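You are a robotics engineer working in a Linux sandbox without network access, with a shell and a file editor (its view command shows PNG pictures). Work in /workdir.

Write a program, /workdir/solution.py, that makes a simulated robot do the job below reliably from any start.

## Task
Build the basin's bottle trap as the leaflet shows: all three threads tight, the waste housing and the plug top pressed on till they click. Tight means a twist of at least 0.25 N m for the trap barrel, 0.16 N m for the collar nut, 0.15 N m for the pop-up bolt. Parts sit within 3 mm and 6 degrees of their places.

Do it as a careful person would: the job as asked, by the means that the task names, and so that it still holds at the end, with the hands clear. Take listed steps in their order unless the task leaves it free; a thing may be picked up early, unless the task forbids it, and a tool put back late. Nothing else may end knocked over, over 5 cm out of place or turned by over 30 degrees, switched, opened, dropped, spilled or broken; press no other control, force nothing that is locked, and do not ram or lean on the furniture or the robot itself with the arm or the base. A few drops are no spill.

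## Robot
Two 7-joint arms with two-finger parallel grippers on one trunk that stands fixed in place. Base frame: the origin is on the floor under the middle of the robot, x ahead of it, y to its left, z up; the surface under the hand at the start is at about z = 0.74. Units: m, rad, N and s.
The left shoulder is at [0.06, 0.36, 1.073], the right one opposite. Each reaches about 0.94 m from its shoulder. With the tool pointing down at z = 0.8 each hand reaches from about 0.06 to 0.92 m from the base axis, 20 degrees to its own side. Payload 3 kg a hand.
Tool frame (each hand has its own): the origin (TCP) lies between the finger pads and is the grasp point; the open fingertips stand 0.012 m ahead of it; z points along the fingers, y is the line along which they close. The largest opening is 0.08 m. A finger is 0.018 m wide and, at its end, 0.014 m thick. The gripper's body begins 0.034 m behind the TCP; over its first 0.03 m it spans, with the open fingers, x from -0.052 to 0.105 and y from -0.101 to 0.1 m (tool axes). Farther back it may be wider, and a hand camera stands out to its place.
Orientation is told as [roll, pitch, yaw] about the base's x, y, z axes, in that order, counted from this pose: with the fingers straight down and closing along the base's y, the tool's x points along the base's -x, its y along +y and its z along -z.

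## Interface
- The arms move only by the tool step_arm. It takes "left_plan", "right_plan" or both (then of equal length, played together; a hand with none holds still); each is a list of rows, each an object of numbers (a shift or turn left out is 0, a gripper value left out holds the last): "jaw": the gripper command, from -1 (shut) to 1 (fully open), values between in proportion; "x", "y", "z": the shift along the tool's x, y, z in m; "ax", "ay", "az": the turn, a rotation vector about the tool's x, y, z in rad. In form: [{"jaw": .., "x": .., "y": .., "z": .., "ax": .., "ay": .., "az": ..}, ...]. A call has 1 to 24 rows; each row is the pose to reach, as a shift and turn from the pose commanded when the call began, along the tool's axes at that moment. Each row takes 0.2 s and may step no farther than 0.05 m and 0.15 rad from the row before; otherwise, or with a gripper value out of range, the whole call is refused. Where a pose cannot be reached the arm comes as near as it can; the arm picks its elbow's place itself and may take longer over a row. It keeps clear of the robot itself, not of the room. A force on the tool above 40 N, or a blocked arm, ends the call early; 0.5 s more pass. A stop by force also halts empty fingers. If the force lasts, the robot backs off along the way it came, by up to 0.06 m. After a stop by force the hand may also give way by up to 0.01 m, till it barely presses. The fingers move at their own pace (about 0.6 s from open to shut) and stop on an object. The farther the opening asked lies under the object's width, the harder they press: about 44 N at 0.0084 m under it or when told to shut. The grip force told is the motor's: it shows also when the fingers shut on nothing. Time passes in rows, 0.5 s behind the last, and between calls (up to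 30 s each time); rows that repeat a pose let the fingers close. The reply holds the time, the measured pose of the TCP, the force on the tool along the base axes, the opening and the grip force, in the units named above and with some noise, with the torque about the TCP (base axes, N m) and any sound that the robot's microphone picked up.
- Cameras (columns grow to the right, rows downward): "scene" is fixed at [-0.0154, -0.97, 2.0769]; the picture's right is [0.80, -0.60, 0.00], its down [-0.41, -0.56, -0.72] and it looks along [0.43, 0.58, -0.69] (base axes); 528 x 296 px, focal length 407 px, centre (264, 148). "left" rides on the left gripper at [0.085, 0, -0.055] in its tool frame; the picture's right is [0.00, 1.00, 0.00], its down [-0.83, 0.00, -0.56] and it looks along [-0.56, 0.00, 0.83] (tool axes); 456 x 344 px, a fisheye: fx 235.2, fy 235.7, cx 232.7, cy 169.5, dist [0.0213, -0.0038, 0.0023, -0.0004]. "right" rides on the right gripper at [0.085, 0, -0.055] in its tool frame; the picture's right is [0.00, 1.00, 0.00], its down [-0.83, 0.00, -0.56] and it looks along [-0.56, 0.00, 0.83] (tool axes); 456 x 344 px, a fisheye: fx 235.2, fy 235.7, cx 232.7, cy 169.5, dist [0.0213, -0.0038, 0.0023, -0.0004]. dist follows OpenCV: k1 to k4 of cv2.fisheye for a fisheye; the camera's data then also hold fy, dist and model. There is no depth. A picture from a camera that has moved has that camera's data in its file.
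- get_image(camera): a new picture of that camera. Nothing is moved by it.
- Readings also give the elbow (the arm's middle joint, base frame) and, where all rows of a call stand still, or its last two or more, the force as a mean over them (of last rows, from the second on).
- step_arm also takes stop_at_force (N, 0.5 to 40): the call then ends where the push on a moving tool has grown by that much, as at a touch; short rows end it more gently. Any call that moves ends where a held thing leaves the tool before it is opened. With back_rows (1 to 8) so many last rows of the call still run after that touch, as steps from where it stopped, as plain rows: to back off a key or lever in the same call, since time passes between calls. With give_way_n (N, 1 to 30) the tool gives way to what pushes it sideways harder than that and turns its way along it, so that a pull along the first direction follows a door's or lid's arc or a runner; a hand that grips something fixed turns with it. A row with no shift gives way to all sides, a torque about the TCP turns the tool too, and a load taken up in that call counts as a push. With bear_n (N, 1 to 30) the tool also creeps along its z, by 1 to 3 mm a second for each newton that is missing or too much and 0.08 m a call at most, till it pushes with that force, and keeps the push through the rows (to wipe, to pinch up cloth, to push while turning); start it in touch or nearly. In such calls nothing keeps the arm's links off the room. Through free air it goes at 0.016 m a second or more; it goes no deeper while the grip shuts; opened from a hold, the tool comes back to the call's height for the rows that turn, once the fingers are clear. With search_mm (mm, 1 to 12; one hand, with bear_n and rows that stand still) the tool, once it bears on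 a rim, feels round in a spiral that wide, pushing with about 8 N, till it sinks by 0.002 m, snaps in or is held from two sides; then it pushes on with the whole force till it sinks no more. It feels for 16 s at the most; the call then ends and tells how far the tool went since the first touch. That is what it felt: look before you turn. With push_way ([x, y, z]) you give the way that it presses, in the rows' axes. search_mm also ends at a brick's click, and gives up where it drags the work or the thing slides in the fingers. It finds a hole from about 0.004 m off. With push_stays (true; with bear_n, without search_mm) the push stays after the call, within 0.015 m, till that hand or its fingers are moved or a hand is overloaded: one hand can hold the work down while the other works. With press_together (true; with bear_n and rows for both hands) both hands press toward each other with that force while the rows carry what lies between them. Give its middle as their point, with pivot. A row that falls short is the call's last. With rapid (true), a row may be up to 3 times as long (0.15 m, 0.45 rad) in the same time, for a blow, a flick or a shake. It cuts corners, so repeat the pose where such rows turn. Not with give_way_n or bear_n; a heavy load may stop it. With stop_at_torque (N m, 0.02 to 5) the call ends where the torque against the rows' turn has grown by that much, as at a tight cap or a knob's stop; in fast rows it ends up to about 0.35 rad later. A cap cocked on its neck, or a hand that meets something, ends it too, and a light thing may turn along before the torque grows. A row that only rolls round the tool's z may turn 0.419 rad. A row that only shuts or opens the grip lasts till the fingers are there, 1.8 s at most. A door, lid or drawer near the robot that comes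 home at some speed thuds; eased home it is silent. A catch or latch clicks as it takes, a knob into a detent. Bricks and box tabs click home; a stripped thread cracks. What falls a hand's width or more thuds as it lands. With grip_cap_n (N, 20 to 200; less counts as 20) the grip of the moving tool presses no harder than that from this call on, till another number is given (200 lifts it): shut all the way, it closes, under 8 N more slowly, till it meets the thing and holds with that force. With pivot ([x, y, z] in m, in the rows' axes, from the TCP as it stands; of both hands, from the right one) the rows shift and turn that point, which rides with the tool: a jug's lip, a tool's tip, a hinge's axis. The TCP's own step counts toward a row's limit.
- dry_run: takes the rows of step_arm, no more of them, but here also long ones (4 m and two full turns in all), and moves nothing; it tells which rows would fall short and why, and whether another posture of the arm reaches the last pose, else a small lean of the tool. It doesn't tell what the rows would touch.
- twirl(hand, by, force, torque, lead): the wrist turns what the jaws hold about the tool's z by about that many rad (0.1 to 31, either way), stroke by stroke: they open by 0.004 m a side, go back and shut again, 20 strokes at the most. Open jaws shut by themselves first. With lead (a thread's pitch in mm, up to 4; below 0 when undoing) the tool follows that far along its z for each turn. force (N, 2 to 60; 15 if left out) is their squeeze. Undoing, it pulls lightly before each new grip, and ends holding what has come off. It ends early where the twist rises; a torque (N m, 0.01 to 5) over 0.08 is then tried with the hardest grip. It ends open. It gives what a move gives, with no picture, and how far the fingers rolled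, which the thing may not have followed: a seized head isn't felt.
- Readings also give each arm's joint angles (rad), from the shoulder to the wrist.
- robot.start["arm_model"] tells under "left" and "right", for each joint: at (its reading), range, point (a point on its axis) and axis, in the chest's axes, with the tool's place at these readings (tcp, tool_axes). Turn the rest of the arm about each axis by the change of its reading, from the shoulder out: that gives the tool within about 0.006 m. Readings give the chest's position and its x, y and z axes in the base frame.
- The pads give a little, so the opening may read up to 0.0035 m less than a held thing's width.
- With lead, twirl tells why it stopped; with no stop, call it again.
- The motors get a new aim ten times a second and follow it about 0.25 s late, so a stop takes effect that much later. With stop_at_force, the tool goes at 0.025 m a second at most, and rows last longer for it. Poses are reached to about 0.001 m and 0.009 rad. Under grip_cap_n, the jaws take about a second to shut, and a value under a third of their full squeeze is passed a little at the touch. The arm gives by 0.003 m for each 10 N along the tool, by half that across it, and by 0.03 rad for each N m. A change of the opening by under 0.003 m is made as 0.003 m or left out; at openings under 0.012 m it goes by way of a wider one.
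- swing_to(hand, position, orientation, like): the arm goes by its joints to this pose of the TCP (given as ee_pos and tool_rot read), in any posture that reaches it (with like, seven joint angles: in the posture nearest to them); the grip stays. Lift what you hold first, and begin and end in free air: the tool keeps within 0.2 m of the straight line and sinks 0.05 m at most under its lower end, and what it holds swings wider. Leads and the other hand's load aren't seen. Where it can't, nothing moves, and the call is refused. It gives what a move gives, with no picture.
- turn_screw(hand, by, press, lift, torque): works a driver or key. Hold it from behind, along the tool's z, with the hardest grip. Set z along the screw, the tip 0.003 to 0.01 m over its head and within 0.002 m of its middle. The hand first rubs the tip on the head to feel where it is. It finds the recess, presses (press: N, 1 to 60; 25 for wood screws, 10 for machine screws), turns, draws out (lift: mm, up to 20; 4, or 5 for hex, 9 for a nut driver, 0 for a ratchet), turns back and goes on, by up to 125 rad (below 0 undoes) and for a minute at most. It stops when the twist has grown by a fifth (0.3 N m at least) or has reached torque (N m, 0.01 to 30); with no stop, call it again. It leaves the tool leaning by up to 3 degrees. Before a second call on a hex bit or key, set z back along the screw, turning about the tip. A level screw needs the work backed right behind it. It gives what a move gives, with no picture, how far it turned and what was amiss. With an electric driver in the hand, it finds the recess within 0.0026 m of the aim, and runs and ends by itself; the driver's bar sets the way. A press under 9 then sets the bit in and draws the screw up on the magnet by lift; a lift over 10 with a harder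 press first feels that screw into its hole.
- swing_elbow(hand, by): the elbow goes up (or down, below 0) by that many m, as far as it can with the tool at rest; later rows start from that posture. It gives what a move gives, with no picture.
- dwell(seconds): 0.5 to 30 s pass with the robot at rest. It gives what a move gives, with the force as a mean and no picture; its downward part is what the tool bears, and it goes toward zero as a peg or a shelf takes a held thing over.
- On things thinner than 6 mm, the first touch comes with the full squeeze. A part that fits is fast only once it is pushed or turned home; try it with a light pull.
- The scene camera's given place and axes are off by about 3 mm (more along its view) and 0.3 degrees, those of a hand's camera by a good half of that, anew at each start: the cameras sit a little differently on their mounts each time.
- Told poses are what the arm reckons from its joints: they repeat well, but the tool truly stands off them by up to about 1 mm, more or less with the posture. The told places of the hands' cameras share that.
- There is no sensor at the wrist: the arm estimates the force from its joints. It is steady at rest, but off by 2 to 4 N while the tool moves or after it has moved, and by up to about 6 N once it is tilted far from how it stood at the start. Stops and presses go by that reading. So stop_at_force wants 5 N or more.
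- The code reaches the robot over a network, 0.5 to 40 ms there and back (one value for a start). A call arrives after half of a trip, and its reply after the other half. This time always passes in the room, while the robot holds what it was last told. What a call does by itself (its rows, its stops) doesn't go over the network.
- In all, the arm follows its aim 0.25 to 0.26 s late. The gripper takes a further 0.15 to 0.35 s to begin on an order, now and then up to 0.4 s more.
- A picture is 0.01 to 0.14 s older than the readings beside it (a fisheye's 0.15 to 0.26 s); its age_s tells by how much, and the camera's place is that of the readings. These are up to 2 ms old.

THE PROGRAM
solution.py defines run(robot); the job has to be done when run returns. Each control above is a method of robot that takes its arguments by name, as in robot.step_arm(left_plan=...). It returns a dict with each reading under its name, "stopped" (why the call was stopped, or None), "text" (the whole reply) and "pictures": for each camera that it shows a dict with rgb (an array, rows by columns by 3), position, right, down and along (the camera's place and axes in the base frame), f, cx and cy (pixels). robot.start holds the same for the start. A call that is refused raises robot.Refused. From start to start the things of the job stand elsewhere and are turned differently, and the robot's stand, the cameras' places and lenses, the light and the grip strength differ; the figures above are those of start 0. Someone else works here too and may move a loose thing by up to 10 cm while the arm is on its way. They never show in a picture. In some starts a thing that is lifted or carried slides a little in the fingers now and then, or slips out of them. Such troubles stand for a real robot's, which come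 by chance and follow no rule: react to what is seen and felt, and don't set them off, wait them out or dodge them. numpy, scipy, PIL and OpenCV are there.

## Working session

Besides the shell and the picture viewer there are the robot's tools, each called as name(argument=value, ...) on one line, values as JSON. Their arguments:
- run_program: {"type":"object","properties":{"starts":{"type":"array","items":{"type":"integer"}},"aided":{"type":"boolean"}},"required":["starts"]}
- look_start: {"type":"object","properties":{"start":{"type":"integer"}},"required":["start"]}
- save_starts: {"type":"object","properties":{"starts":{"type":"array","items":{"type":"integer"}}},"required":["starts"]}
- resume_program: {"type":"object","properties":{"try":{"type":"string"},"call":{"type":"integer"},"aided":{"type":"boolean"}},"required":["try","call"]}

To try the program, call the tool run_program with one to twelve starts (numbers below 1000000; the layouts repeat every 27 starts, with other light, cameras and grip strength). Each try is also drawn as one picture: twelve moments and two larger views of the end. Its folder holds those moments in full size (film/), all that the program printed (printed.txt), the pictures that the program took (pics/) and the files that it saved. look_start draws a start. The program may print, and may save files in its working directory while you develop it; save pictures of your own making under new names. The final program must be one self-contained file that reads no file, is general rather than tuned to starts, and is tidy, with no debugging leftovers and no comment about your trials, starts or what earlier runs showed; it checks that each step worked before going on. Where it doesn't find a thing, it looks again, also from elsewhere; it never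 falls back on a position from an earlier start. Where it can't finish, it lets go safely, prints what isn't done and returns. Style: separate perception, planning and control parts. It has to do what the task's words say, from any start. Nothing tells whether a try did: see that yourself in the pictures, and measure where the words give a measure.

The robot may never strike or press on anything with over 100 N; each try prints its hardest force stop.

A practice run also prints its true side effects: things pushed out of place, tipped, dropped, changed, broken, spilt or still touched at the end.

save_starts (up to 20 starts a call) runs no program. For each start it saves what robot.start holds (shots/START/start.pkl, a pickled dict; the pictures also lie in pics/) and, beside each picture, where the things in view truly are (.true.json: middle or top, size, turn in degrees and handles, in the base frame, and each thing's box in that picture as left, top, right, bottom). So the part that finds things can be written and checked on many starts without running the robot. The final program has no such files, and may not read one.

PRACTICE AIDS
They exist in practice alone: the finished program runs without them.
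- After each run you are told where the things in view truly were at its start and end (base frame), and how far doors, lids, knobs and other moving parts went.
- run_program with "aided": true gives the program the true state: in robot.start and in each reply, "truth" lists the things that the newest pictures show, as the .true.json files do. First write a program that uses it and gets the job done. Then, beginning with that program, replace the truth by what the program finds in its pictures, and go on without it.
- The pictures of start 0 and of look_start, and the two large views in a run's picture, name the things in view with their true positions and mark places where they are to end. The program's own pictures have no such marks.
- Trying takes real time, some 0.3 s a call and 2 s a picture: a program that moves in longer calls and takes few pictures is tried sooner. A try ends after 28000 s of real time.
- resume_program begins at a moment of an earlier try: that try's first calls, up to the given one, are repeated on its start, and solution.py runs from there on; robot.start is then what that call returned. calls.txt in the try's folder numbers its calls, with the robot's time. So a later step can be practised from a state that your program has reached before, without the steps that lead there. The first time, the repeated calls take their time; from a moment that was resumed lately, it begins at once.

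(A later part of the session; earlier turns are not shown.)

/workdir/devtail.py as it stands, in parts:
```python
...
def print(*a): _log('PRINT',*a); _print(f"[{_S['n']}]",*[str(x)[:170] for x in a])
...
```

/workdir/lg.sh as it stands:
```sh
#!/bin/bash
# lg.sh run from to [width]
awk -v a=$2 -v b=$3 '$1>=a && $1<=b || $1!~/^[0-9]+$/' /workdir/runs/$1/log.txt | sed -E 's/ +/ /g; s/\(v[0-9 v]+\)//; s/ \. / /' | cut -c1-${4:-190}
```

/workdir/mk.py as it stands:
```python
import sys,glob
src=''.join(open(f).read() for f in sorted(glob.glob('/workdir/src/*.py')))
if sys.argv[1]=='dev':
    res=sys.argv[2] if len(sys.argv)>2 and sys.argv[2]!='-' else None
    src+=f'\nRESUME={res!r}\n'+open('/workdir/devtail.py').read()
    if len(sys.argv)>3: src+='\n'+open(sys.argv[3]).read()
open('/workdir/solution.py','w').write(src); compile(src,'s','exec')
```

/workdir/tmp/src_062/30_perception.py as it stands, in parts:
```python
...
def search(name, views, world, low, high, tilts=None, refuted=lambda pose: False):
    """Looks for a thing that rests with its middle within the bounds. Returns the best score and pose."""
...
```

```bash
cd /workdir && cat > tmp/wash.py <<'EOF'
import glob,re,sys
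import numpy as np
num=r'(-?[\d.]+)'
for f in sorted(sum((glob.glob(f'runs/{b}_*/log.txt') for b in sys.argv[1:]),[])):
    L=open(f).read().split('\n')
    for i,l in enumerate(L):
        if ' hook_over ' in l:
            try:
                tool,ring=[list(map(float,m)) for m in re.findall('<'+num+' '+num+' '+num,l)][:2]
                j=next((k for k in range(i,min(i+14,len(L))) if 'let_go' in L[k]),None)
                jj=next(k for k in range(j,0,-1) if ' feel ' in L[k])
                at=list(map(float,re.search('at<'+num+' '+num+' '+num,L[jj]).groups()))
                aim=next(L[k] for k in range(i,0,-1) if 'aim_at' in L[k]); held=next(L[k] for k in range(i,0,-1) if 'fit_held' in L[k])
                e=np.array(list(map(float,re.search('(?:True|False) <'+num+' '+num,aim).groups())))-1000*np.array(eval(re.search(r'TRUTH (\[.*?\])',aim).group(1)))[:2]
                h=1000*(np.array(eval(re.search(r'mid(\[.*?\])',held).group(1)))-np.array(eval(re.search(r'TRUTH (\[.*?\])',held).group(1))))
            except Exception as x: print(f,x); continue
            inw=np.array(ring[:2])-tool[:2]; inw/=np.linalg.norm(inw); side=np.array([-inw[1],inw[0]])
            d=e-h[:2]+np.array(at[:2])-tool[:2]
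            fit=next((L[k] for k in range(j,min(j+20,len(L))) if 'fit_on_trap washer' in L[k]),'')
            t=re.search(r'TRUTH \[.*, (.*?)\] t(\d+)',fit)
            print(f[5:8],f[14:17],f'in{d@inw:5.1f} side{d@side:5.1f} dz{at[2]-tool[2]:5.1f} hz{h[2]:5.1f} grip{tool[2]-ring[2]:5.1f}',re.search(r' t(\d+) y',held).group(1),*(t.groups() if t else ''))
EOF
python tmp/wash.py 056 058 060 062
```

```text
056 299 in  0.3 side  0.4 dz  0.8 hz -0.4 grip 15.3 0 0.87 0
056 304 in  0.9 side  0.3 dz  1.1 hz -0.8 grip 18.3 0 0.905 14
056 304 in  6.8 side  0.1 dz  7.3 hz  0.1 grip 15.6 1 0.751 0
056 304 in  1.1 side  2.2 dz  1.6 hz -0.7 grip 19.0 3 0.87 0
056 305 in  0.6 side -0.2 dz  0.7 hz  0.0 grip 16.1 0 0.87 0
056 306 in  1.2 side  0.5 dz  0.8 hz  0.1 grip 15.7 0 0.87 0
056 309 in  2.0 side  0.9 dz  0.4 hz -0.3 grip 15.3 2 0.87 0
056 311 in  1.4 side -0.5 dz  1.0 hz -0.9 grip 15.8 1 0.87 0
056 312 in  1.4 side  0.6 dz  0.4 hz -0.9 grip 15.7 1 0.87 0
056 313 in  1.2 side -1.0 dz  0.4 hz  0.2 grip 15.9 1 0.87 0
056 314 in  1.0 side  1.0 dz  0.0 hz -1.1 grip 15.9 2 0.87 0
056 315 in  1.0 side  1.5 dz  0.6 hz -1.4 grip 16.0 0 0.87 0
056 317 in  0.5 side -2.1 dz  0.6 hz  0.6 grip 18.8 1 0.87 0
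056 322 in  1.2 side  0.3 dz  0.4 hz -1.4 grip 15.4 0 0.902 12
058 325 in  1.4 side  0.1 dz -0.1 hz  0.4 grip 15.2 2 0.87 0
058 327 in  1.6 side  0.2 dz  0.1 hz -0.9 grip 15.9 0 0.87 0
runs/058_start328/log.txt 'NoneType' object cannot be interpreted as an integer
058 328 in  2.1 side  0.7 dz  0.0 hz -0.5 grip 15.6 2 0.87 0
058 329 in  0.1 side  0.5 dz -0.1 hz -0.2 grip 15.7 1 0.87 0
058 330 in  1.8 side  0.2 dz  0.3 hz -0.8 grip 16.2 1 0.87 0
058 334 in  0.4 side  0.3 dz  0.6 hz  0.0 grip 15.8 0 0.87 0
058 335 in  0.6 side -0.2 dz  0.3 hz -0.4 grip 16.1 0 0.87 0
058 343 in  0.2 side  0.1 dz -0.9 hz  0.1 grip 15.6 1 0.87 0
058 347 in  1.4 side -0.4 dz  1.0 hz  0.3 grip 16.0 0 0.87 0
058 349 in  1.5 side -0.4 dz  0.3 hz  0.1 grip 15.6 0 0.87 0
060 353 in  1.2 side -0.1 dz  0.2 hz -0.1 grip 15.6 0 0.87 0
060 359 in  0.9 side  0.8 dz  1.5 hz  0.6 grip 16.0 1 0.87 0
060 360 in  1.5 side  0.4 dz  0.6 hz  0.3 grip 15.6 0 0.87 0
060 364 in  1.1 side  1.2 dz  1.1 hz -0.3 grip 16.0 1 0.87 0
060 365 in  1.5 side -0.3 dz  0.7 hz -0.7 grip 15.6 2 0.904 17
060 367 in  1.4 side  0.6 dz  0.5 hz -1.2 grip 16.1 3 0.87 0
060 369 in  2.0 side  0.9 dz  0.6 hz -0.8 grip 16.1 1 0.905 14
060 369 in  1.3 side  0.5 dz  0.7 hz  0.6 grip 16.3 3 0.87 0
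060 372 in  0.5 side  1.1 dz  0.6 hz  0.5 grip 15.7 0 0.87 0
060 373 in  1.4 side -0.1 dz  1.7 hz -0.2 grip 15.7 0 0.906 23
060 373 in  0.3 side -1.0 dz  1.8 hz -0.4 grip 15.5 2 0.905 21
060 373 in  0.8 side  0.2 dz  1.6 hz -0.2 grip 15.7 3 0.905 18
060 373 in  1.1 side -2.8 dz  1.4 hz  3.0 grip 14.9 9 0.87 0
060 375 in  1.4 side  1.0 dz  0.5 hz  0.5 grip 16.3 0 0.886 11
060 377 in  1.9 side -1.1 dz  0.7 hz -0.7 grip 15.6 0 0.87 0
062 378 in -1.3 side  0.5 dz -0.2 hz -1.5 grip 15.2 0 0.87 0
062 379 in  1.0 side -0.5 dz  1.0 hz  0.2 grip 15.8 0 0.904 17
062 385 in -0.0 side -1.0 dz  0.1 hz -0.1 grip 15.4 3 0.87 0
062 389 in -0.4 side  0.7 dz  0.3 hz  0.5 grip 15.5 0 0.87 0
062 390 in  0.7 side  0.8 dz  0.5 hz  0.0 grip 15.9 1 0.87 0
062 392 in  0.5 side -0.2 dz -0.9 hz -1.5 grip 15.7 1 0.87 0
062 393 in  0.4 side  4.9 dz  1.4 hz  1.3 grip 17.6 13 0.905 26
062 393 in -0.9 side -0.4 dz  0.0 hz  0.3 grip 15.8 2 0.87 0
062 395 in  0.8 side -0.7 dz  0.4 hz -0.1 grip 15.9 0 0.87 0
062 398 in -0.5 side  0.9 dz  0.7 hz -0.3 grip 15.7 1 0.87 0
062 400 in -1.3 side  1.1 dz  0.2 hz -1.4 grip 15.7 1 0.87 0
062 403 in -1.0 side  1.0 dz  0.2 hz -0.4 grip 15.4 0 0.87 0
062 404 in  1.6 side -1.4 dz  0.5 hz -0.6 grip 15.4 0 0.87 0
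```

```bash
cd /workdir && python mk.py dev && wc -l solution.py
```

```text
2910 solution.py
```

run_program(starts=[426,428,429,432,436,438,441,443,447,448,449,457], aided=true)

```text
start 426: the program ran to its end; ended at 1391 s after 870 calls; force stops 0; side effects: none; picture: runs/064_start426/film.png
truly, at the start (base frame, m): hair sieve middle [0.668, 0.247, 0.777], turned -87.0 degrees; base seal middle [0.672, 0.155, 0.759], turned -90.0 degrees; dip tube middle [0.851, 0.358, 0.797], turned -128.0 degrees; tube washer middle [0.711, 0.09, 0.751], turned -117.0 degrees; waste gasket middle [0.672, -0.205, 0.76], turned -90.0 degrees; strainer flange middle [0.827, -0.159, 0.757], turned 91.0 degrees; trap barrel middle [0.603, 0.043, 0.767], turned -7.0 degrees; collar nut middle [0.732, -0.083, 0.758], turned -95.0 degrees; waste housing middle [0.806, -0.063, 0.769], turned -98.0 degrees; pop-up bolt middle [0.744, -0.157, 0.759], turned -43.0 degrees; plug top middle [0.752, -0.32, 0.758], turned 14.0 degrees; trap base middle [0.74, 0.02, 0.776], turned -90.0 degrees
truly, at the end (base frame, m): base seal middle [0.741, 0.02, 0.792], turned 123.0 degrees; dip tube middle [0.74, 0.02, 0.859], turned 56.0 degrees; waste gasket middle [0.74, 0.02, 0.933], turned -131.0 degrees; strainer flange middle [0.74, 0.02, 0.931], turned 61.0 degrees; trap barrel middle [0.738, 0.003, 0.831], turned -99.0 degrees; collar nut middle [0.741, 0.02, 0.867], turned 123.0 degrees; waste housing middle [0.74, 0.02, 0.913], turned -115.0 degrees; pop-up bolt middle [0.74, 0.02, 0.941], turned -116.0 degrees; plug top middle [0.74, 0.02, 0.971], turned 68.0 degrees
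[305] The barrel is tight with a twist of 0.39 N m
[512] The nut is tight with a twist of 0.24 N m
[801] The bolt is tight with a twist of 0.23 N m
[870] The trap is built

start 428: the program ran to its end; ended at 1541 s after 1016 calls; force stops 0; side effects: none; picture: runs/064_start428/film.png
truly, at the start (base frame, m): hair sieve middle [0.835, 0.355, 0.777], turned -111.0 degrees; base seal middle [0.672, 0.155, 0.759], turned -90.0 degrees; dip tube middle [0.701, 0.236, 0.797], turned 90.0 degrees; tube washer middle [0.874, 0.25, 0.749], turned -60.0 degrees; waste gasket middle [0.672, -0.205, 0.76], turned -90.0 degrees; strainer flange middle [0.826, 0.038, 0.757], turned 95.0 degrees; trap barrel middle [0.664, 0.362, 0.772], turned 21.0 degrees; collar nut middle [0.716, -0.288, 0.758], turned -105.0 degrees; waste housing middle [0.658, 0.072, 0.769], turned -130.0 degrees; pop-up bolt middle [0.737, -0.194, 0.759], turned 133.0 degrees; plug top middle [0.835, -0.314, 0.758], turned 79.0 degrees; trap base middle [0.74, 0.02, 0.776], turned -90.0 degrees; grey draining board middle [0.74, 0.02, 0.755], turned -90.0 degrees
truly, at the end (base frame, m): base seal middle [0.741, 0.02, 0.792], turned 48.0 degrees; dip tube middle [0.741, 0.02, 0.859], turned -83.0 degrees; waste gasket middle [0.742, 0.019, 0.933], turned -128.0 degrees; strainer flange middle [0.741, 0.02, 0.931], turned 72.0 degrees; trap barrel middle [0.735, 0.004, 0.831], turned -109.0 degrees; collar nut middle [0.741, 0.02, 0.867], turned 104.0 degrees; waste housing middle [0.741, 0.02, 0.913], turned -155.0 degrees; pop-up bolt middle [0.741, 0.02, 0.941], turned 159.0 degrees; plug top middle [0.741, 0.02, 0.971], turned 82.0 degrees
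[59] While moving the flange aside: the flange is not where it was
[330] The barrel is tight with a twist of 0.46 N m
[353] While fitting the tube: stopped in row 4 (left hand): the held thing left the tool; the commanded pose is now the measured one
[596] The nut is tight with a twist of 0.30 N m
[711] While fitting the flange: stopped in row 4 (left hand): the held thing left the tool; the commanded pose is now the measured one
[933] The bolt is tight with a twist of 0.20 N m
[1016] The trap is built

start 429: the program ran to its end; ended at 1414 s after 917 calls; force stops 0; side effects: none; picture: runs/064_start429/film.png
truly, at the start (base frame, m): hair sieve middle [0.653, 0.021, 0.777], turned -165.0 degrees; base seal middle [0.672, 0.205, 0.759], turned -90.0 degrees; dip tube middle [0.65, 0.389, 0.797], turned 136.0 degrees; tube washer middle [0.873, 0.384, 0.75], turned 124.0 degrees; waste gasket middle [0.672, -0.155, 0.76], turned -90.0 degrees; strainer flange middle [0.806, -0.19, 0.757], turned 93.0 degrees; trap barrel middle [0.813, 0.27, 0.772], turned -177.0 degrees; collar nut middle [0.62, 0.131, 0.758], turned 159.0 degrees; waste housing middle [0.817, 0.082, 0.769], turned -88.0 degrees; pop-up bolt middle [0.855, -0.257, 0.759], turned 145.0 degrees; plug top middle [0.761, -0.299, 0.758], turned -30.0 degrees; trap base middle [0.74, 0.07, 0.776], turned -90.0 degrees; grey draining board middle [0.74, 0.07, 0.755], turned -90.0 degrees
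truly, at the end (base frame, m): base seal middle [0.741, 0.068, 0.792], turned 33.0 degrees; dip tube middle [0.741, 0.069, 0.859], turned -5.0 degrees; waste gasket middle [0.741, 0.069, 0.933], turned -117.0 degrees; strainer flange middle [0.741, 0.069, 0.931], turned 156.0 degrees; trap barrel middle [0.743, 0.052, 0.831], turned -83.0 degrees; collar nut middle [0.741, 0.069, 0.867], turned 37.0 degrees; waste housing middle [0.741, 0.069, 0.913], turned -113.0 degrees; pop-up bolt middle [0.741, 0.069, 0.941], turned -148.0 degrees; plug top middle [0.741, 0.069, 0.971], turned -27.0 degrees
[262] The barrel is tight with a twist of 0.36 N m
[482] The nut is tight with a twist of 0.26 N m
[582] While fitting the flange: something is in the fingers' way
[842] The bolt is tight with a twist of 0.20 N m
[917] The trap is built

start 432: the program ran to its end; ended at 1388 s after 896 calls; force stops 0; side effects: none; picture: runs/064_start432/film.png
truly, at the start (base frame, m): hair sieve middle [0.623, 0.103, 0.777], turned -169.0 degrees; base seal middle [0.672, 0.205, 0.759], turned -90.0 degrees; dip tube middle [0.842, 0.393, 0.797], turned -134.0 degrees; tube washer middle [0.708, 0.365, 0.751], turned 75.0 degrees; waste gasket middle [0.672, -0.155, 0.76], turned -90.0 degrees; strainer flange middle [0.652, -0.299, 0.757], turned 88.0 degrees; trap barrel middle [0.788, 0.154, 0.772], turned 26.0 degrees; collar nut middle [0.64, -0.006, 0.758], turned -40.0 degrees; waste housing middle [0.824, -0.115, 0.769], turned -34.0 degrees; pop-up bolt middle [0.84, -0.322, 0.751], turned 157.0 degrees; plug top middle [0.733, -0.058, 0.758], turned -174.0 degrees; trap base middle [0.74, 0.07, 0.776], turned -90.0 degrees; grey draining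 board middle [0.74, 0.07, 0.755], turned -90.0 degrees
truly, at the end (base frame, m): base seal middle [0.74, 0.069, 0.792], turned 154.0 degrees; dip tube middle [0.74, 0.07, 0.859], turned -169.0 degrees; waste gasket middle [0.74, 0.069, 0.933], turned -119.0 degrees; strainer flange middle [0.74, 0.069, 0.931], turned -168.0 degrees; trap barrel middle [0.735, 0.053, 0.831], turned -109.0 degrees; collar nut middle [0.741, 0.07, 0.867], turned -53.0 degrees; waste housing middle [0.74, 0.07, 0.913], turned -62.0 degrees; pop-up bolt middle [0.74, 0.07, 0.941], turned -56.0 degrees; plug top middle [0.74, 0.07, 0.971], turned -172.0 degrees
[288] The barrel is tight with a twist of 0.47 N m
[506] The nut is tight with a twist of 0.33 N m
[657] While fitting the bolt: stopped in row 6 (right hand): the held thing left the tool; the commanded pose is now the measured one
[829] The bolt is tight with a twist of 0.20 N m
[896] The trap is built

start 436: the program ran to its end; ended at 1323 s after 851 calls; force stops 0; side effects: none; picture: runs/064_start436/film.png
truly, at the start (base frame, m): hair sieve middle [0.729, 0.323, 0.777], turned -135.0 degrees; base seal middle [0.672, 0.105, 0.759], turned -90.0 degrees; dip tube middle [0.726, 0.04, 0.797], turned -122.0 degrees; tube washer middle [0.864, 0.28, 0.751], turned 57.0 degrees; waste gasket middle [0.672, -0.255, 0.76], turned -90.0 degrees; strainer flange middle [0.794, -0.293, 0.757], turned 2.0 degrees; trap barrel middle [0.758, 0.206, 0.772], turned 98.0 degrees; collar nut middle [0.725, -0.156, 0.758], turned 46.0 degrees; waste housing middle [0.802, 0.053, 0.769], turned 167.0 degrees; pop-up bolt middle [0.889, -0.323, 0.751], turned -120.0 degrees; plug top middle [0.749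, -0.388, 0.758], turned -79.0 degrees; trap base middle [0.74, -0.03, 0.776], turned -90.0 degrees; grey draining board middle [0.74, -0.03, 0.755], turned -90.0 degrees
truly, at the end (base frame, m): base seal middle [0.741, -0.029, 0.792], turned 141.0 degrees; dip tube middle [0.74, -0.029, 0.859], turned -86.0 degrees; waste gasket middle [0.74, -0.029, 0.933], turned -179.0 degrees; strainer flange middle [0.74, -0.029, 0.931], turned -85.0 degrees; trap barrel middle [0.731, -0.043, 0.831], turned -125.0 degrees; collar nut middle [0.741, -0.029, 0.867], turned -61.0 degrees; waste housing middle [0.74, -0.029, 0.913], turned 80.0 degrees; pop-up bolt middle [0.74, -0.029, 0.941], turned -125.0 degrees; plug top middle [0.74, -0.029, 0.971], turned -72.0 degrees
[263] The barrel is tight with a twist of 0.37 N m
[468] The nut is tight with a twist of 0.31 N m
[788] The bolt is tight with a twist of 0.23 N m
[851] The trap is built

start 438: the program ran to its end; ended at 1407 s after 729 calls; force stops 0; side effects: none; picture: runs/064_start438/film.png
truly, at the start (base frame, m): hair sieve middle [0.867, 0.201, 0.777], turned 169.0 degrees; base seal middle [0.672, 0.105, 0.759], turned -90.0 degrees; dip tube middle [0.719, 0.224, 0.797], turned -17.0 degrees; tube washer middle [0.613, -0.002, 0.751], turned 123.0 degrees; waste gasket middle [0.672, -0.255, 0.76], turned -90.0 degrees; strainer flange middle [0.802, -0.255, 0.757], turned -90.0 degrees; trap barrel middle [0.648, 0.322, 0.772], turned -1.0 degrees; collar nut middle [0.695, -0.163, 0.758], turned -132.0 degrees; waste housing middle [0.615, -0.082, 0.769], turned 79.0 degrees; pop-up bolt middle [0.817, -0.422, 0.751], turned -153.0 degrees; plug top middle [0.772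, -0.409, 0.756], turned -102.0 degrees; trap base middle [0.74, -0.03, 0.776], turned -90.0 degrees; grey draining board middle [0.74, -0.03, 0.755], turned -90.0 degrees
truly, at the end (base frame, m): base seal middle [0.745, -0.021, 0.801], turned -88.0 degrees; dip tube middle [0.719, 0.224, 0.797], turned -17.0 degrees; tube washer middle [0.613, -0.002, 0.751], turned 123.0 degrees; waste gasket middle [0.672, -0.255, 0.76], turned -90.0 degrees; strainer flange middle [0.802, -0.255, 0.757], turned -90.0 degrees; trap barrel middle [0.768, -0.004, 0.839], turned 22.0 degrees; collar nut middle [0.695, -0.163, 0.758], turned -132.0 degrees; waste housing middle [0.615, -0.082, 0.769], turned 79.0 degrees; pop-up bolt middle [0.818, -0.422, 0.751], turned -152.0 degrees; plug top middle [0.772, -0.409, 0.756], turned -102.0 degrees
[169] While fitting the barrel: the barrel does not sit right on the trap
[222] While fitting the barrel: the barrel is stuck on the trap
[269] While fitting the barrel: the barrel is stuck on the trap
[316] While fitting the barrel: the barrel is stuck on the trap
[363] While fitting the barrel: the barrel is stuck on the trap
[408] While fitting the barrel: the barrel is stuck on the trap
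[459] While fitting the barrel: the barrel is stuck on the trap
[506] While fitting the barrel: the barrel is stuck on the trap
[556] While fitting the barrel: the barrel is stuck on the trap
[616] While fitting the barrel: the barrel is not to be seen
[671] While fitting the barrel: the barrel is not to be seen
[725] While fitting the barrel: the barrel is not to be seen
[725] Stopping: gave up fitting the barrel
[729] Not done: barrel, tube, washer, nut, housing, gasket, flange, bolt, plug

start 441: the program ran to its end; ended at 1386 s after 911 calls; force stops 0; side effects: none; picture: runs/064_start441/film.png
truly, at the start (base frame, m): hair sieve middle [0.883, 0.32, 0.773], turned 166.0 degrees; base seal middle [0.672, 0.105, 0.759], turned -90.0 degrees; dip tube middle [0.767, 0.247, 0.797], turned -178.0 degrees; tube washer middle [0.684, 0.196, 0.751], turned 15.0 degrees; waste gasket middle [0.672, -0.255, 0.76], turned -90.0 degrees; strainer flange middle [0.802, -0.255, 0.757], turned -90.0 degrees; trap barrel middle [0.636, 0.297, 0.771], turned -165.0 degrees; collar nut middle [0.73, -0.187, 0.758], turned 88.0 degrees; waste housing middle [0.618, -0.057, 0.769], turned -25.0 degrees; pop-up bolt middle [0.802, -0.037, 0.759], turned 45.0 degrees; plug top middle [0.748, -0.388, 0.758], turned 162.0 degrees; trap base middle [0.74, -0.03, 0.776], turned -90.0 degrees; grey draining board middle [0.74, -0.03, 0.755], turned -90.0 degrees
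truly, at the end (base frame, m): base seal middle [0.74, -0.03, 0.792], turned -66.0 degrees; dip tube middle [0.74, -0.031, 0.859], turned -72.0 degrees; waste gasket middle [0.74, -0.03, 0.933], turned 41.0 degrees; strainer flange middle [0.74, -0.03, 0.931], turned 40.0 degrees; trap barrel middle [0.737, -0.013, 0.831], turned 99.0 degrees; collar nut middle [0.74, -0.03, 0.867], turned 22.0 degrees; waste housing middle [0.74, -0.031, 0.913], turned 108.0 degrees; pop-up bolt middle [0.74, -0.031, 0.941], turned -93.0 degrees; plug top middle [0.74, -0.031, 0.971], turned 159.0 degrees
[330] The barrel is tight with a twist of 0.35 N m
[550] The nut is tight with a twist of 0.27 N m
[849] The bolt is tight with a twist of 0.27 N m
[911] The trap is built

start 443: the program ran to its end; ended at 1388 s after 884 calls; force stops 0; side effects: none; picture: runs/064_start443/film.png
truly, at the start (base frame, m): hair sieve middle [0.747, 0.27, 0.777], turned 23.0 degrees; base seal middle [0.672, 0.105, 0.759], turned -90.0 degrees; dip tube middle [0.765, 0.402, 0.756], turned 179.0 degrees; tube washer middle [0.766, 0.171, 0.751], turned 87.0 degrees; waste gasket middle [0.672, -0.255, 0.76], turned -90.0 degrees; strainer flange middle [0.779, -0.261, 0.757], turned 61.0 degrees; trap barrel middle [0.877, 0.276, 0.77], turned 36.0 degrees; collar nut middle [0.641, -0.009, 0.758], turned 72.0 degrees; waste housing middle [0.751, -0.163, 0.769], turned -109.0 degrees; pop-up bolt middle [0.678, -0.149, 0.759], turned 106.0 degrees; plug top middle [0.815, -0.36, 0.758], turned -166.0 degrees; trap base middle [0.74, -0.03, 0.776], turned -90.0 degrees
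truly, at the end (base frame, m): base seal middle [0.74, -0.031, 0.792], turned 0.0 degrees; dip tube middle [0.739, -0.03, 0.859], turned -159.0 degrees; waste gasket middle [0.739, -0.03, 0.933], turned -113.0 degrees; strainer flange middle [0.739, -0.03, 0.931], turned 51.0 degrees; trap barrel middle [0.733, -0.014, 0.831], turned 113.0 degrees; collar nut middle [0.74, -0.03, 0.867], turned -122.0 degrees; waste housing middle [0.739, -0.03, 0.913], turned -134.0 degrees; pop-up bolt middle [0.739, -0.03, 0.941], turned -51.0 degrees; plug top middle [0.739, -0.03, 0.971], turned -163.0 degrees
[262] The barrel is tight with a twist of 0.38 N m
[484] The nut is tight with a twist of 0.21 N m
[499] While fitting the housing: the housing is not where it was
[817] The bolt is tight with a twist of 0.23 N m
[884] The trap is built

start 447: the program ran to its end; ended at 484 s after 272 calls; force stops 6, the hardest at 51 N; side effects: bt base tipped; picture: runs/064_start447/film.png
truly, at the start (base frame, m): hair sieve middle [0.691, 0.213, 0.777], turned -33.0 degrees; base seal middle [0.722, 0.105, 0.759], turned -90.0 degrees; dip tube middle [0.838, 0.041, 0.797], turned -164.0 degrees; tube washer middle [0.881, 0.222, 0.751], turned -136.0 degrees; waste gasket middle [0.722, -0.255, 0.76], turned -90.0 degrees; strainer flange middle [0.692, 0.004, 0.757], turned -118.0 degrees; trap barrel middle [0.778, 0.259, 0.772], turned 80.0 degrees; collar nut middle [0.775, -0.343, 0.758], turned 89.0 degrees; waste housing middle [0.819, -0.135, 0.769], turned 123.0 degrees; pop-up bolt middle [0.685, -0.091, 0.759], turned 30.0 degrees; plug top middle [0.858, -0.388, 0.758], turned 122.0 degrees; trap base middle [0.79, -0.03, 0.776],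 turned -90.0 degrees
truly, at the end (base frame, m): hair sieve middle [0.829, -0.287, 0.775], turned 57.0 degrees; base seal middle [0.82, -0.281, 0.776], turned 56.0 degrees; tube washer middle [0.881, 0.222, 0.751], turned -136.0 degrees; waste gasket middle [0.722, -0.255, 0.76], turned -90.0 degrees; strainer flange middle [0.692, 0.004, 0.757], turned -118.0 degrees; trap barrel middle [0.778, 0.259, 0.772], turned 80.0 degrees; collar nut middle [0.775, -0.343, 0.758], turned 89.0 degrees; waste housing middle [0.82, -0.135, 0.769], turned 123.0 degrees; pop-up bolt middle [0.685, -0.097, 0.759], turned -88.0 degrees; plug top middle [0.858, -0.388, 0.758], turned 122.0 degrees; trap base middle [0.834, -0.291, 0.776], turned 56.0 degrees; grey draining board middle [0.79, -0.03, 0.755], turned -90.0 degrees; bottle trap leaflet middle [1.067, -0.135, 0.873], turned -92.0 degrees
[238] While fitting the seal: the right arm fell short of its aim
[240] While fitting the seal: stopped in row 21 (right hand): the force on the tool passed its limit at 51 N (the readings are from after the stop); the commanded pose is now t
[243] While fitting the seal: the right arm fell short of its aim
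[245] While fitting the seal: the right hand has no free way
[248] While fitting the seal: the right arm fell short of its aim
[250] While fitting the seal: the right arm fell short of its aim
[252] While fitting the seal: the right arm fell short of its aim
[254] While fitting the seal: stopped in row 23 (right hand): the force on the tool passed its limit at 48 N (the readings are from after the stop); the commanded pose is now t
[257] While fitting the seal: the right arm fell short of its aim
[259] While fitting the seal: stopped in row 21 (right hand): the force on the tool passed its limit at 40 N (the readings are from after the stop); the commanded pose is now t
[263] While fitting the seal: stopped in row 4 (right hand): the force on the tool passed its limit at 40 N (the readings are from after the stop); the commanded pose is now th
[265] While fitting the seal: the right arm fell short of its aim
[265] Stopping: gave up fitting the seal
[267] While clearing the hands: stopped in row 21 (right hand): the force on the tool passed its limit at 40 N (the readings are from after the stop); the commanded pose is now
[269] While clearing the hands: stopped in row 16 (right hand): the force on the tool passed its limit at 40 N (the readings are from after the stop); the commanded pose is now
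[272] While clearing the hands: stopped in row 16 (right hand): the held thing left the tool; the commanded pose is now the measured one
[272] Not done: seal, barrel, tube, washer, nut, housing, gasket, flange, bolt, plug

start 448: the program ran to its end; ended at 821 s after 594 calls; force stops 0; side effects: none; picture: runs/064_start448/film.png
truly, at the start (base frame, m): hair sieve middle [0.746, 0.216, 0.777], turned -50.0 degrees; base seal middle [0.672, 0.105, 0.759], turned -90.0 degrees; dip tube middle [0.73, 0.039, 0.797], turned 155.0 degrees; tube washer middle [0.614, 0.132, 0.751], turned -80.0 degrees; waste gasket middle [0.672, -0.255, 0.76], turned -90.0 degrees; strainer flange middle [0.797, -0.122, 0.757], turned 73.0 degrees; trap barrel middle [0.736, 0.345, 0.769], turned -146.0 degrees; collar nut middle [0.672, -0.165, 0.758], turned -90.0 degrees; waste housing middle [0.66, -0.053, 0.769], turned 84.0 degrees; pop-up bolt middle [0.768, -0.19, 0.759], turned -120.0 degrees; plug top middle [0.767, -0.304, 0.758], turned -14.0 degrees; trap base middle [0.74, -0.03, 0.776], turned -90.0 degrees; grey draining board middle [0.74, -0.03, 0.755], turned -90.0 degrees
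truly, at the end (base frame, m): hair sieve middle [0.74, -0.03, 0.781], turned -111.0 degrees; base seal middle [0.75, -0.028, 0.799], turned -73.0 degrees; dip tube middle [0.784, 0.121, 0.797], turned 154.0 degrees; tube washer middle [0.614, 0.132, 0.751], turned -80.0 degrees; waste gasket middle [0.672, -0.255, 0.76], turned -90.0 degrees; strainer flange middle [0.797, -0.122, 0.757], turned 73.0 degrees; trap barrel middle [0.736, 0.345, 0.769], turned -146.0 degrees; collar nut middle [0.672, -0.165, 0.758], turned -90.0 degrees; waste housing middle [0.66, -0.053, 0.769], turned 84.0 degrees; pop-up bolt middle [0.768, -0.19, 0.759], turned -120.0 degrees; plug top middle [0.767, -0.304, 0.758], turned -14.0 degrees
[125] While fitting the seal: stopped in row 9 (left hand): the held thing left the tool; the commanded pose is now the measured one
[189] While fitting the seal: the seal is not to be seen
[211] While fitting the seal: no hand has room there
[233] While fitting the seal: no hand has room there
[255] While fitting the seal: no hand has room there
[284] While fitting the seal: the seal is not where it was
[342] While fitting the seal: the seal is not to be seen
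[364] While fitting the seal: no hand has room there
[424] While fitting the seal: the seal is not to be seen
[479] While fitting the seal: the seal is not to be seen
[535] While fitting the seal: the seal is not to be seen
[590] While fitting the seal: the seal is not to be seen
[590] Stopping: gave up fitting the seal
[594] Not done: seal, barrel, tube, washer, nut, housing, gasket, flange, bolt, plug

start 449: the program ran to its end; ended at 1979 s after 1197 calls; force stops 0; side effects: none; picture: runs/064_start449/film.png
truly, at the start (base frame, m): hair sieve middle [0.846, 0.233, 0.777], turned 14.0 degrees; base seal middle [0.722, 0.105, 0.759], turned -90.0 degrees; dip tube middle [0.686, 0.308, 0.797], turned 119.0 degrees; tube washer middle [0.916, 0.206, 0.751], turned 164.0 degrees; waste gasket middle [0.722, -0.255, 0.76], turned -90.0 degrees; strainer flange middle [0.834, -0.268, 0.757], turned -84.0 degrees; trap barrel middle [0.764, 0.261, 0.772], turned 101.0 degrees; collar nut middle [0.685, 0.024, 0.758], turned -33.0 degrees; waste housing middle [0.871, -0.03, 0.769], turned 29.0 degrees; pop-up bolt middle [0.777, -0.41, 0.756], turned -122.0 degrees; plug top middle [0.698, -0.411, 0.755], turned 42.0 degrees; trap base middle [0.79, -0.03, 0.776], turned -90.0 degrees
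truly, at the end (base frame, m): base seal middle [0.79, -0.031, 0.792], turned 6.0 degrees; dip tube middle [0.791, -0.031, 0.859], turned -144.0 degrees; waste gasket middle [0.791, -0.031, 0.933], turned -176.0 degrees; strainer flange middle [0.791, -0.031, 0.931], turned -102.0 degrees; trap barrel middle [0.788, -0.013, 0.831], turned 99.0 degrees; collar nut middle [0.791, -0.03, 0.867], turned 80.0 degrees; waste housing middle [0.791, -0.031, 0.913], turned 19.0 degrees; pop-up bolt middle [0.791, -0.031, 0.941], turned -109.0 degrees; plug top middle [0.791, -0.031, 0.971], turned 120.0 degrees
[190] While fitting the barrel: the barrel does not sit right on the trap
[234] While fitting the barrel: the barrel is stuck on the trap
[277] While fitting the barrel: the barrel is stuck on the trap
[325] While fitting the barrel: the barrel is stuck on the trap
[484] The barrel is tight with a twist of 0.38 N m
[756] The nut is tight with a twist of 0.24 N m
[1125] The bolt is tight with a twist of 0.25 N m
[1197] The trap is built

start 457: the program ran to its end; ended at 1585 s after 1054 calls; force stops 0; side effects: none; picture: runs/064_start457/film.png
truly, at the start (base frame, m): hair sieve middle [0.746, -0.137, 0.777], turned 169.0 degrees; base seal middle [0.672, 0.105, 0.759], turned -90.0 degrees; dip tube middle [0.892, 0.387, 0.756], turned 133.0 degrees; tube washer middle [0.746, 0.319, 0.751], turned 34.0 degrees; waste gasket middle [0.672, -0.255, 0.76], turned -90.0 degrees; strainer flange middle [0.817, -0.08, 0.757], turned 3.0 degrees; trap barrel middle [0.768, 0.205, 0.772], turned 164.0 degrees; collar nut middle [0.665, -0.004, 0.758], turned 17.0 degrees; waste housing middle [0.666, -0.107, 0.769], turned -158.0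 degrees; pop-up bolt middle [0.717, -0.39, 0.759], turned 77.0 degrees; plug top middle [0.792, -0.36, 0.758], turned 35.0 degrees; trap base middle [0.74, -0.03, 0.776], turned -90.0 degrees; grey draining board middle [0.74, -0.03, 0.755], turned -90.0 degrees
truly, at the end (base frame, m): base seal middle [0.74, -0.03, 0.792], turned -99.0 degrees; dip tube middle [0.739, -0.03, 0.859], turned 40.0 degrees; waste gasket middle [0.739, -0.031, 0.933], turned -116.0 degrees; strainer flange middle [0.739, -0.03, 0.931], turned -25.0 degrees; trap barrel middle [0.736, -0.013, 0.831], turned 104.0 degrees; collar nut middle [0.74, -0.03, 0.867], turned -7.0 degrees; waste housing middle [0.739, -0.03, 0.913], turned 177.0 degrees; pop-up bolt middle [0.739, -0.03, 0.941], turned -138.0 degrees; plug top middle [0.739, -0.03, 0.971], turned 28.0 degrees
[116] While fitting the seal: stopped in row 6 (left hand): the held thing left the tool; the commanded pose is now the measured one
[333] The barrel is tight with a twist of 0.35 N m
[371] While fitting the tube: stopped in row 6 (left hand): the held thing left the tool; the commanded pose is now the measured one
[671] The nut is tight with a twist of 0.33 N m
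[747] While fitting the gasket: stopped in row 6 (right hand): the held thing left the tool; the commanded pose is now the measured one
[995] The bolt is tight with a twist of 0.20 N m
[1054] The trap is built
```

```bash
cd /workdir && ./lg.sh 064_start438 100 225 210 | grep -v 'travel\|_leave\|look_at\|swing'
```

```text
 100 168 feel right <673.7 78.7 770.7 t180.0 x-179> -> 0.001244 at<674.3 78.5 769.6 t179.7 x-179> F[2.3, 0.4, 2.2] 
 102 170 grip right 0.0036 20 -> None w0.0038 f20.9 
 104 172 fit_held seal <0.0 27.2 14.0 t180.0 x-75>  -> (0.5611 <-0.3 27.2 14.0 t179.6 x-75>) d[-0.0003, 0.0, -0.0] a0.007 mid[0.6734, 0.1058, 0.7898] TRUTH [0.673, 0.105, 0.79] t1 y-92.0 
 104 172 hold_as right <-0.3 27.2 14.0 t179.6 x-75>
 104 172 put_on right seal [24]
 110 180 fit_held seal <-0.3 27.2 14.0 t179.6 x-75>  -> (0.5811 <-0.5 27.3 14.0 t179.8 x-75>) d[-0.0002, 0.0, 0.0] a0.003 mid[0.7396, -0.0309, 0.8338] TRUTH [0.739, -0.032, 0.834] t1 y-93.0 
 110 180 hold_as right <-0.5 27.3 14.0 t179.8 x-75>
 110 180 fit_slid seal <-0.3 27.2 14.0 t179.6 x-75>  -> (0.6017 <-1.1 27.6 14.4 t179.8 x-75>) d[-0.0008, 0.0004, 0.0004] a0.009 mid[0.7402, -0.0306, 0.8334] TRUTH [0.739, -0.032, 0.834] t1 y-93.0 
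 110 180 aim_at base  ((seal <741.0 -29.5 832.8 t0.1 x-59>) (seal <739.6 -30.9 831.4 t0.3 x-105>)) -> True <740.2 -29.5 747.9 t0.6 x-0>TRUTH [0.74, -0.03, 0.776] t0 y-90.0 
 110 180 lower right <740.1 -56.4 816.0 t179.8 x180> 0.002 inf
 111 184 feel right <740.1 -56.4 821.0 t179.8 x180> -> 0.0005493 at<740.5 -56.4 820.7 t179.6 x180> F[1.6, -0.6, 1.9] 
 114 188 feel right <740.1 -56.4 812.0 t179.8 x180> 0.003 -> 0.004272 at<740.3 -56.4 816.3 t179.8 x180> F[0.5, -0.7, 1.7] 
 114 188 sink right <740.1 -56.4 816.0 t179.8 x180> 0.005 0.004 -> 0.0002652 
 114 188 let_go right 0.0125
 121 197 fit_on_trap seal  -> (0.5171 <740.7 -29.0 790.3 t0.4 x0>) mid[0.7408, -0.029, 0.7927] TRUTH [0.74, -0.03, 0.792] t0 y-93.0 
 121 197 ===== barrel real1439 cpu301
 121 197 inspect barrel
 130 212 refit barrel <632.0 359.6 778.1 t93.0 x-1>  -> (0.5755 <631.9 359.0 775.8 t90.7 x-1>) mid[0.6479, 0.3225, 0.7713] TRUTH [0.648, 0.322, 0.772] t90 y-1.0 
 130 212 refit barrel <631.9 359.0 775.8 t90.7 x-1>  -> (0.5752 <631.9 359.0 775.8 t90.7 x-1>) mid[0.6479, 0.3225, 0.7713] TRUTH [0.648, 0.322, 0.772] t90 y-1.0 
 130 212 refit barrel <631.9 359.0 775.8 t93.0 x179>  -> (0.4698 <632.0 358.8 775.6 t90.5 x178>) mid[0.6138, 0.3234, 0.7719] TRUTH [0.648, 0.322, 0.772] t90 y-1.0 
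 130 212 to_trap barrel -> Carry(2.2 left G<0.0 3.0 69.5 t90.0 x-90>w0.04) 
 135 224 refit barrel <631.9 359.0 776.0 t90.7 x-1>  -> (0.4984 <629.9 357.6 778.0 t93.0 x1>) mid[0.6475, 0.3219, 0.7733] TRUTH [0.648, 0.322, 0.772] t90 y-1.0 
 135 224 refit barrel <631.9 359.0 776.0 t90.7 x-1>  -> (0.6202 <632.3 358.4 774.5 t90.8 x-1>) mid[0.6484, 0.322, 0.7701] TRUTH [0.648, 0.322, 0.772] t90 y-1.0 
 138 228 refit barrel <632.3 358.4 774.5 t90.8 x-1>  -> (0.5075 <631.3 357.1 778.0 t93.0 x-0>) mid[0.6481, 0.3211, 0.7733] TRUTH [0.648, 0.322, 0.772] t90 y-1.0 
 138 228 refit barrel <632.3 358.4 774.5 t90.8 x-1>  -> (0.6057 <632.3 358.3 774.3 t90.7 x-1>) mid[0.6483, 0.3218, 0.7699] TRUTH [0.648, 0.322, 0.772] t90 y-1.0 cpu2
 138 228 take left barrel G<0.0 3.0 69.5 t90.0 x-90>w0.04
 141 237 feel left <631.0 288.7 776.4 t167.1 x-92> -> 0.001496 at<630.1 289.1 775.2 t167.1 x-92> F[-0.6, -2.0, 0.0] 
 143 238 grip left 0.04 200 -> None w0.0389 f33.6 
 145 240 fit_held barrel <-69.5 0.0 3.0 t90.0 x-90>  -> (0.3873 <-69.8 0.2 3.4 t90.4 x-90>) d[-0.0003, 0.0002, 0.0004] a0.008 mid[0.6487, 0.322, 0.8005] TRUTH [0.648, 0.322, 0.802] t90 y-1.0 
 145 240 hold_as left <-69.8 0.2 3.4 t90.4 x-90>
 145 240 put_on left barrel [24]
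 151 249 fit_held barrel <-69.8 0.2 3.4 t90.4 x-90>  -> (0.4102 <-70.3 0.3 3.3 t90.5 x-90>) d[-0.0005, 0.0001, -0.0001] a0.002 mid[0.7554, -0.0212, 0.8675] TRUTH [0.754, -0.019, 0.868] t1 y33.0 
 151 249 hold_as left <-70.3 0.3 3.3 t90.5 x-90>
 151 249 fit_slid barrel <-69.8 0.2 3.4 t90.4 x-90>  -> (0.4229 <-69.6 -0.0 -3.2 t85.2 x-90>) d[0.0002, -0.0002, -0.0065] a0.092 mid[0.7541, -0.0184, 0.8681] TRUTH [0.754, -0.019, 0.868] t1 y33.0 
 151 249 aim_at base  ((barrel <741.3 -28.3 830.6 t0.4 x-16>) (barrel <740.1 -30.2 831.6 t0.5 x30>)) -> False <740.2 -29.5 747.9 t0.6 x-0>TRUTH [0.74, -0.03, 0.776] t0 y-90.0 
 151 249 lower left <739.2 -26.8 871.3 t90.5 x-88> 0.003 0.0018
 152 253 feel left <739.2 -26.8 877.3 t90.5 x-88> -> 0.001176 at<739.4 -26.3 876.3 t90.5 x-94> F[-3.2, -3.3, 1.4] 
 155 256 feel left <739.2 -26.8 867.3 t90.5 x-88> 0.003 -> 0.003804 at<739.6 -28.1 870.9 t90.4 x-112> F[-4.4, -2.8, 6.5] 
 155 256 sink left <739.2 -26.8 871.3 t90.5 x-88> 0.006 0.004 -> -0.0004411 
 155 256 let_go left 0.049
 162 266 fit_on_trap barrel  -> (0.5947 <737.7 -26.2 801.8 t6.8 x24>) mid[0.7519, -0.0154, 0.8376] TRUTH [0.751, -0.014, 0.84] t8 y22.0 cpu6
 169 284 fit_on_trap barrel  -> (0.568 <737.8 -26.0 802.0 t8.2 x23>) mid[0.7516, -0.0147, 0.8378] TRUTH [0.751, -0.014, 0.84] t8 y22.0 cpu11
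 169 284 PRINT While fitting the barrel: the barrel does not sit right on the trap
 169 284 recover
 169 284 relocate barrel <737.8 -26.0 801.0 t8.2 x23>
 179 310 fit_on_trap barrel  -> (0.5644 <737.7 -25.7 803.3 t7.9 x23>) mid[0.7515, -0.0144, 0.8391] TRUTH [0.751, -0.014, 0.84] t8 y22.0 cpu7
 179 310 ===== barrel real1607 cpu339
 186 327 fit_on_trap barrel  -> (0.6161 <735.6 -27.7 802.8 t9.3 x22>) mid[0.7509, -0.0155, 0.8377] TRUTH [0.751, -0.014, 0.84] t8 y22.0 cpu5
 194 344 fit_on_trap barrel  -> (0.5624 <737.6 -25.4 802.4 t7.6 x23>) mid[0.7517, -0.0144, 0.8382] TRUTH [0.751, -0.014, 0.84] t8 y22.0 cpu9
 194 344 inspect barrel
 194 344 to_trap barrel -> Carry(0.1 right G<0.0 0.0 72.5 t180.0 x-150>w0.04) cpu2
 201 362 take right barrel G<0.0 0.0 72.5 t180.0 x-150>w0.04
 204 367 feel right <734.8 -15.1 872.9 t172.1 x-130> -> 0.001376 at<733.9 -14.4 873.7 t171.8 x-130> F[0.5, -1.3, 2.2] 
 208 371 grip right 0.04 200 -> None w0.0391 f33.6 
 210 373 fit_held barrel <0.0 0.0 72.5 t180.0 x-150>  -> (0.4394 <-0.2 -0.1 72.2 t179.9 x-150>) d[-0.0002, -0.0001, -0.0003] a0.002 mid[0.7536, -0.0147, 0.8662] TRUTH [0.752, -0.016, 0.868] t8 y20.0 
 210 373 hold_as right <-0.2 -0.1 72.2 t179.9 x-150>
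 218 385 settle base <740.2 -29.5 747.9 t0.6 x-0> 2 -> 0.2026 TRUTH [0.74, -0.03, 0.809] t8 y-92.0
 218 385 settle base <740.2 -29.5 778.4 t0.6 x-0> 2 -> 0.3018 TRUTH [0.74, -0.03, 0.809] t8 y-92.0
 218 385 sees_taker_risen right 0.0305 -> True 
 220 388 feel right <734.8 -15.1 872.9 t172.1 x-130> -> 0.01284 at<735.4 -14.3 885.7 t171.7 x-130> F[0.5, 0.1, 0.2] 
 220 388 let_go right 0.049
 222 391 PRINT While fitting the barrel: the barrel is stuck on the trap
 222 391 recover
 222 391 relocate barrel <739.8 -23.7 814.3 t8.4 x21>
```

```bash
cd /workdir && ./lg.sh 064_start449 150 195 210 | grep -v 'travel\|_leave\|look_at\|swing\| feel'; ./lg.sh 064_start449 195 420 170 | grep 'fit_on_trap\|PRINT\|turn_part\|wind\|take \|sees_taker'
```

```text
 152 239 refit barrel <731.8 238.6 778.1 t93.0 x101>  -> (0.6152 <731.8 238.5 778.0 t93.0 x101>) mid[0.764, 0.2618, 0.7732] TRUTH [0.764, 0.261, 0.773] t93 y101.0 
 152 239 take left barrel G<-0.8 2.9 69.5 t90.0 x-75>w0.04
 157 248 grip left 0.04 200 -> None w0.0389 f35.1 
 159 250 fit_held barrel <-69.5 0.0 3.0 t90.0 x-90>  -> (0.4136 <-69.9 0.1 2.9 t90.2 x-90>) d[-0.0004, 0.0001, -0.0001] a0.003 mid[0.7633, 0.2611, 0.8037] TRUTH [0.764, 0.26, 0.803] t92 y101.0 
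 159 250 hold_as left <-69.9 0.1 2.9 t90.2 x-90>
 159 250 put_on left barrel [24]
 167 265 fit_held barrel <-69.9 0.1 2.9 t90.2 x-90>  -> (0.3899 <-70.1 0.4 2.5 t89.9 x-90>) d[-0.0002, 0.0003, -0.0004] a0.006 mid[0.8068, -0.0256, 0.8684] TRUTH [0.807, -0.027, 0.869] t0 y14.0 
 167 265 hold_as left <-70.1 0.4 2.5 t89.9 x-90>
 167 265 fit_slid barrel <-69.9 0.1 2.9 t90.2 x-90>  -> (0.437 <-80.2 0.3 40.4 t113.1 x-84>) d[-0.0103, 0.0002, 0.0375] a0.401 mid[0.8187, -0.0455, 0.857] TRUTH [0.807, -0.027, 0.869] t0 y14.0 
 167 265 aim_at base  ((barrel <789.8 -31.6 830.6 t0.1 x-11>) (barrel <789.8 -29.7 832.4 t0.8 x15>)) -> False <790.3 -31.4 747.6 t0.1 x0>TRUTH [0.79, -0.03, 0.776] t0 y-90.0 
 167 265 lower left <789.4 -28.8 871.1 t89.9 x81> 0.003 0.0018
 171 273 sink left <789.4 -28.8 871.1 t89.9 x81> 0.006 0.004 -> 3.057e-05 
 171 273 let_go left 0.049
 180 289 fit_on_trap barrel  -> (0.6046 <783.8 -23.0 802.8 t5.2 x15>) mid[0.7995, -0.0155, 0.8389] TRUTH [0.801, -0.016, 0.84] t8 y16.0 cpu6
 190 314 fit_on_trap barrel  -> (0.5534 <786.3 -24.7 803.5 t7.6 x29>) mid[0.799, -0.0122, 0.8393] TRUTH [0.801, -0.016, 0.84] t8 y16.0 cpu10
 190 314 PRINT While fitting the barrel: the barrel does not sit right on the trap
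 190 314 recover
 190 314 relocate barrel <786.3 -24.7 803.5 t7.6 x29>
 199 332 fit_on_trap barrel  -> (0.5167 <784.6 -24.7 802.0 t4.8 x15>) mid[0.8007, -0.0172, 0.8379] TRUTH [0.801, -0.016, 0.84] t8 y16.0 cpu7
 205 343 fit_on_trap barrel  -> (0.4826 <784.8 -24.7 801.7 t4.6 x15>) mid[0.8009, -0.0172, 0.8376] TRUTH [0.801, -0.016, 0.84] t8 y16.0 cpu4
 211 354 fit_on_trap barrel  -> (0.4744 <787.3 -26.2 802.8 t6.8 x30>) mid[0.8003, -0.0138, 0.8386] TRUTH [0.801, -0.016, 0.84] t8 y16.0 cpu9
 218 372 take right barrel G<-0.4 -0.2 73.6 t172.0 x-150>w0.04
 231 391 sees_taker_risen right 0.02916 -> True 
 234 396 PRINT While fitting the barrel: the barrel is stuck on the trap
 244 408 fit_on_trap barrel  -> (0.4659 <786.8 -26.4 802.1 t6.6 x24>) mid[0.8016, -0.0153, 0.8376] TRUTH [0.802, -0.017, 0.84] t8 y16.0 cpu7
 250 419 fit_on_trap barrel  -> (0.4749 <787.8 -27.0 802.2 t9.0 x29>) mid[0.8005, -0.0135, 0.8377] TRUTH [0.802, -0.017, 0.84] t8 y16.0 cpu5
 256 430 fit_on_trap barrel  -> (0.4623 <787.6 -26.5 802.5 t6.4 x30>) mid[0.8011, -0.0139, 0.838] TRUTH [0.802, -0.017, 0.84] t8 y16.0 cpu9
 263 448 take right barrel G<-0.4 -0.1 73.6 t172.0 x-165>w0.04
 273 459 sees_taker_risen right 0.03008 -> True 
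 277 466 PRINT While fitting the barrel: the barrel is stuck on the trap
 288 480 fit_on_trap barrel  -> (0.5297 <786.4 -25.0 803.9 t9.5 x17>) mid[0.8033, -0.0138, 0.8384] TRUTH [0.803, -0.013, 0.841] t9 y17.0 cpu7
 295 497 fit_on_trap barrel  -> (0.4208 <788.4 -23.6 804.6 t8.1 x128>) mid[0.7767, -0.0051, 0.8381] TRUTH [0.803, -0.013, 0.841] t9 y17.0 cpu5
 301 509 fit_on_trap barrel  -> (0.5214 <786.4 -24.3 804.1 t8.6 x18>) mid[0.8034, -0.0137, 0.8387] TRUTH [0.803, -0.013, 0.841] t9 y17.0 cpu9
 308 524 take right barrel G<-0.6 -0.6 74.5 t164.0 x-135>w0.04
 322 544 sees_taker_risen right 0.02932 -> True 
 325 550 PRINT While fitting the barrel: the barrel is stuck on the trap
 335 561 fit_on_trap barrel  -> (0.4917 <790.4 -31.3 799.0 t0.7 x16>) mid[0.8074, -0.027, 0.835] TRUTH [0.807, -0.026, 0.837] t0 y16.0 cpu7
 335 561 turn_part barrel 14.53
 342 577 wind barrel (2.107 right <0.1 -0.2 73.1 t176.0 x-75> 2.88) 14.53
 396 682 fit_on_trap barrel  -> (0.5314 <790.3 -30.9 795.6 t1.0 x-96>) mid[0.7887, -0.0488, 0.8313] TRUTH [0.789, -0.048, 0.832] t0 y-95.0 cpu9
```

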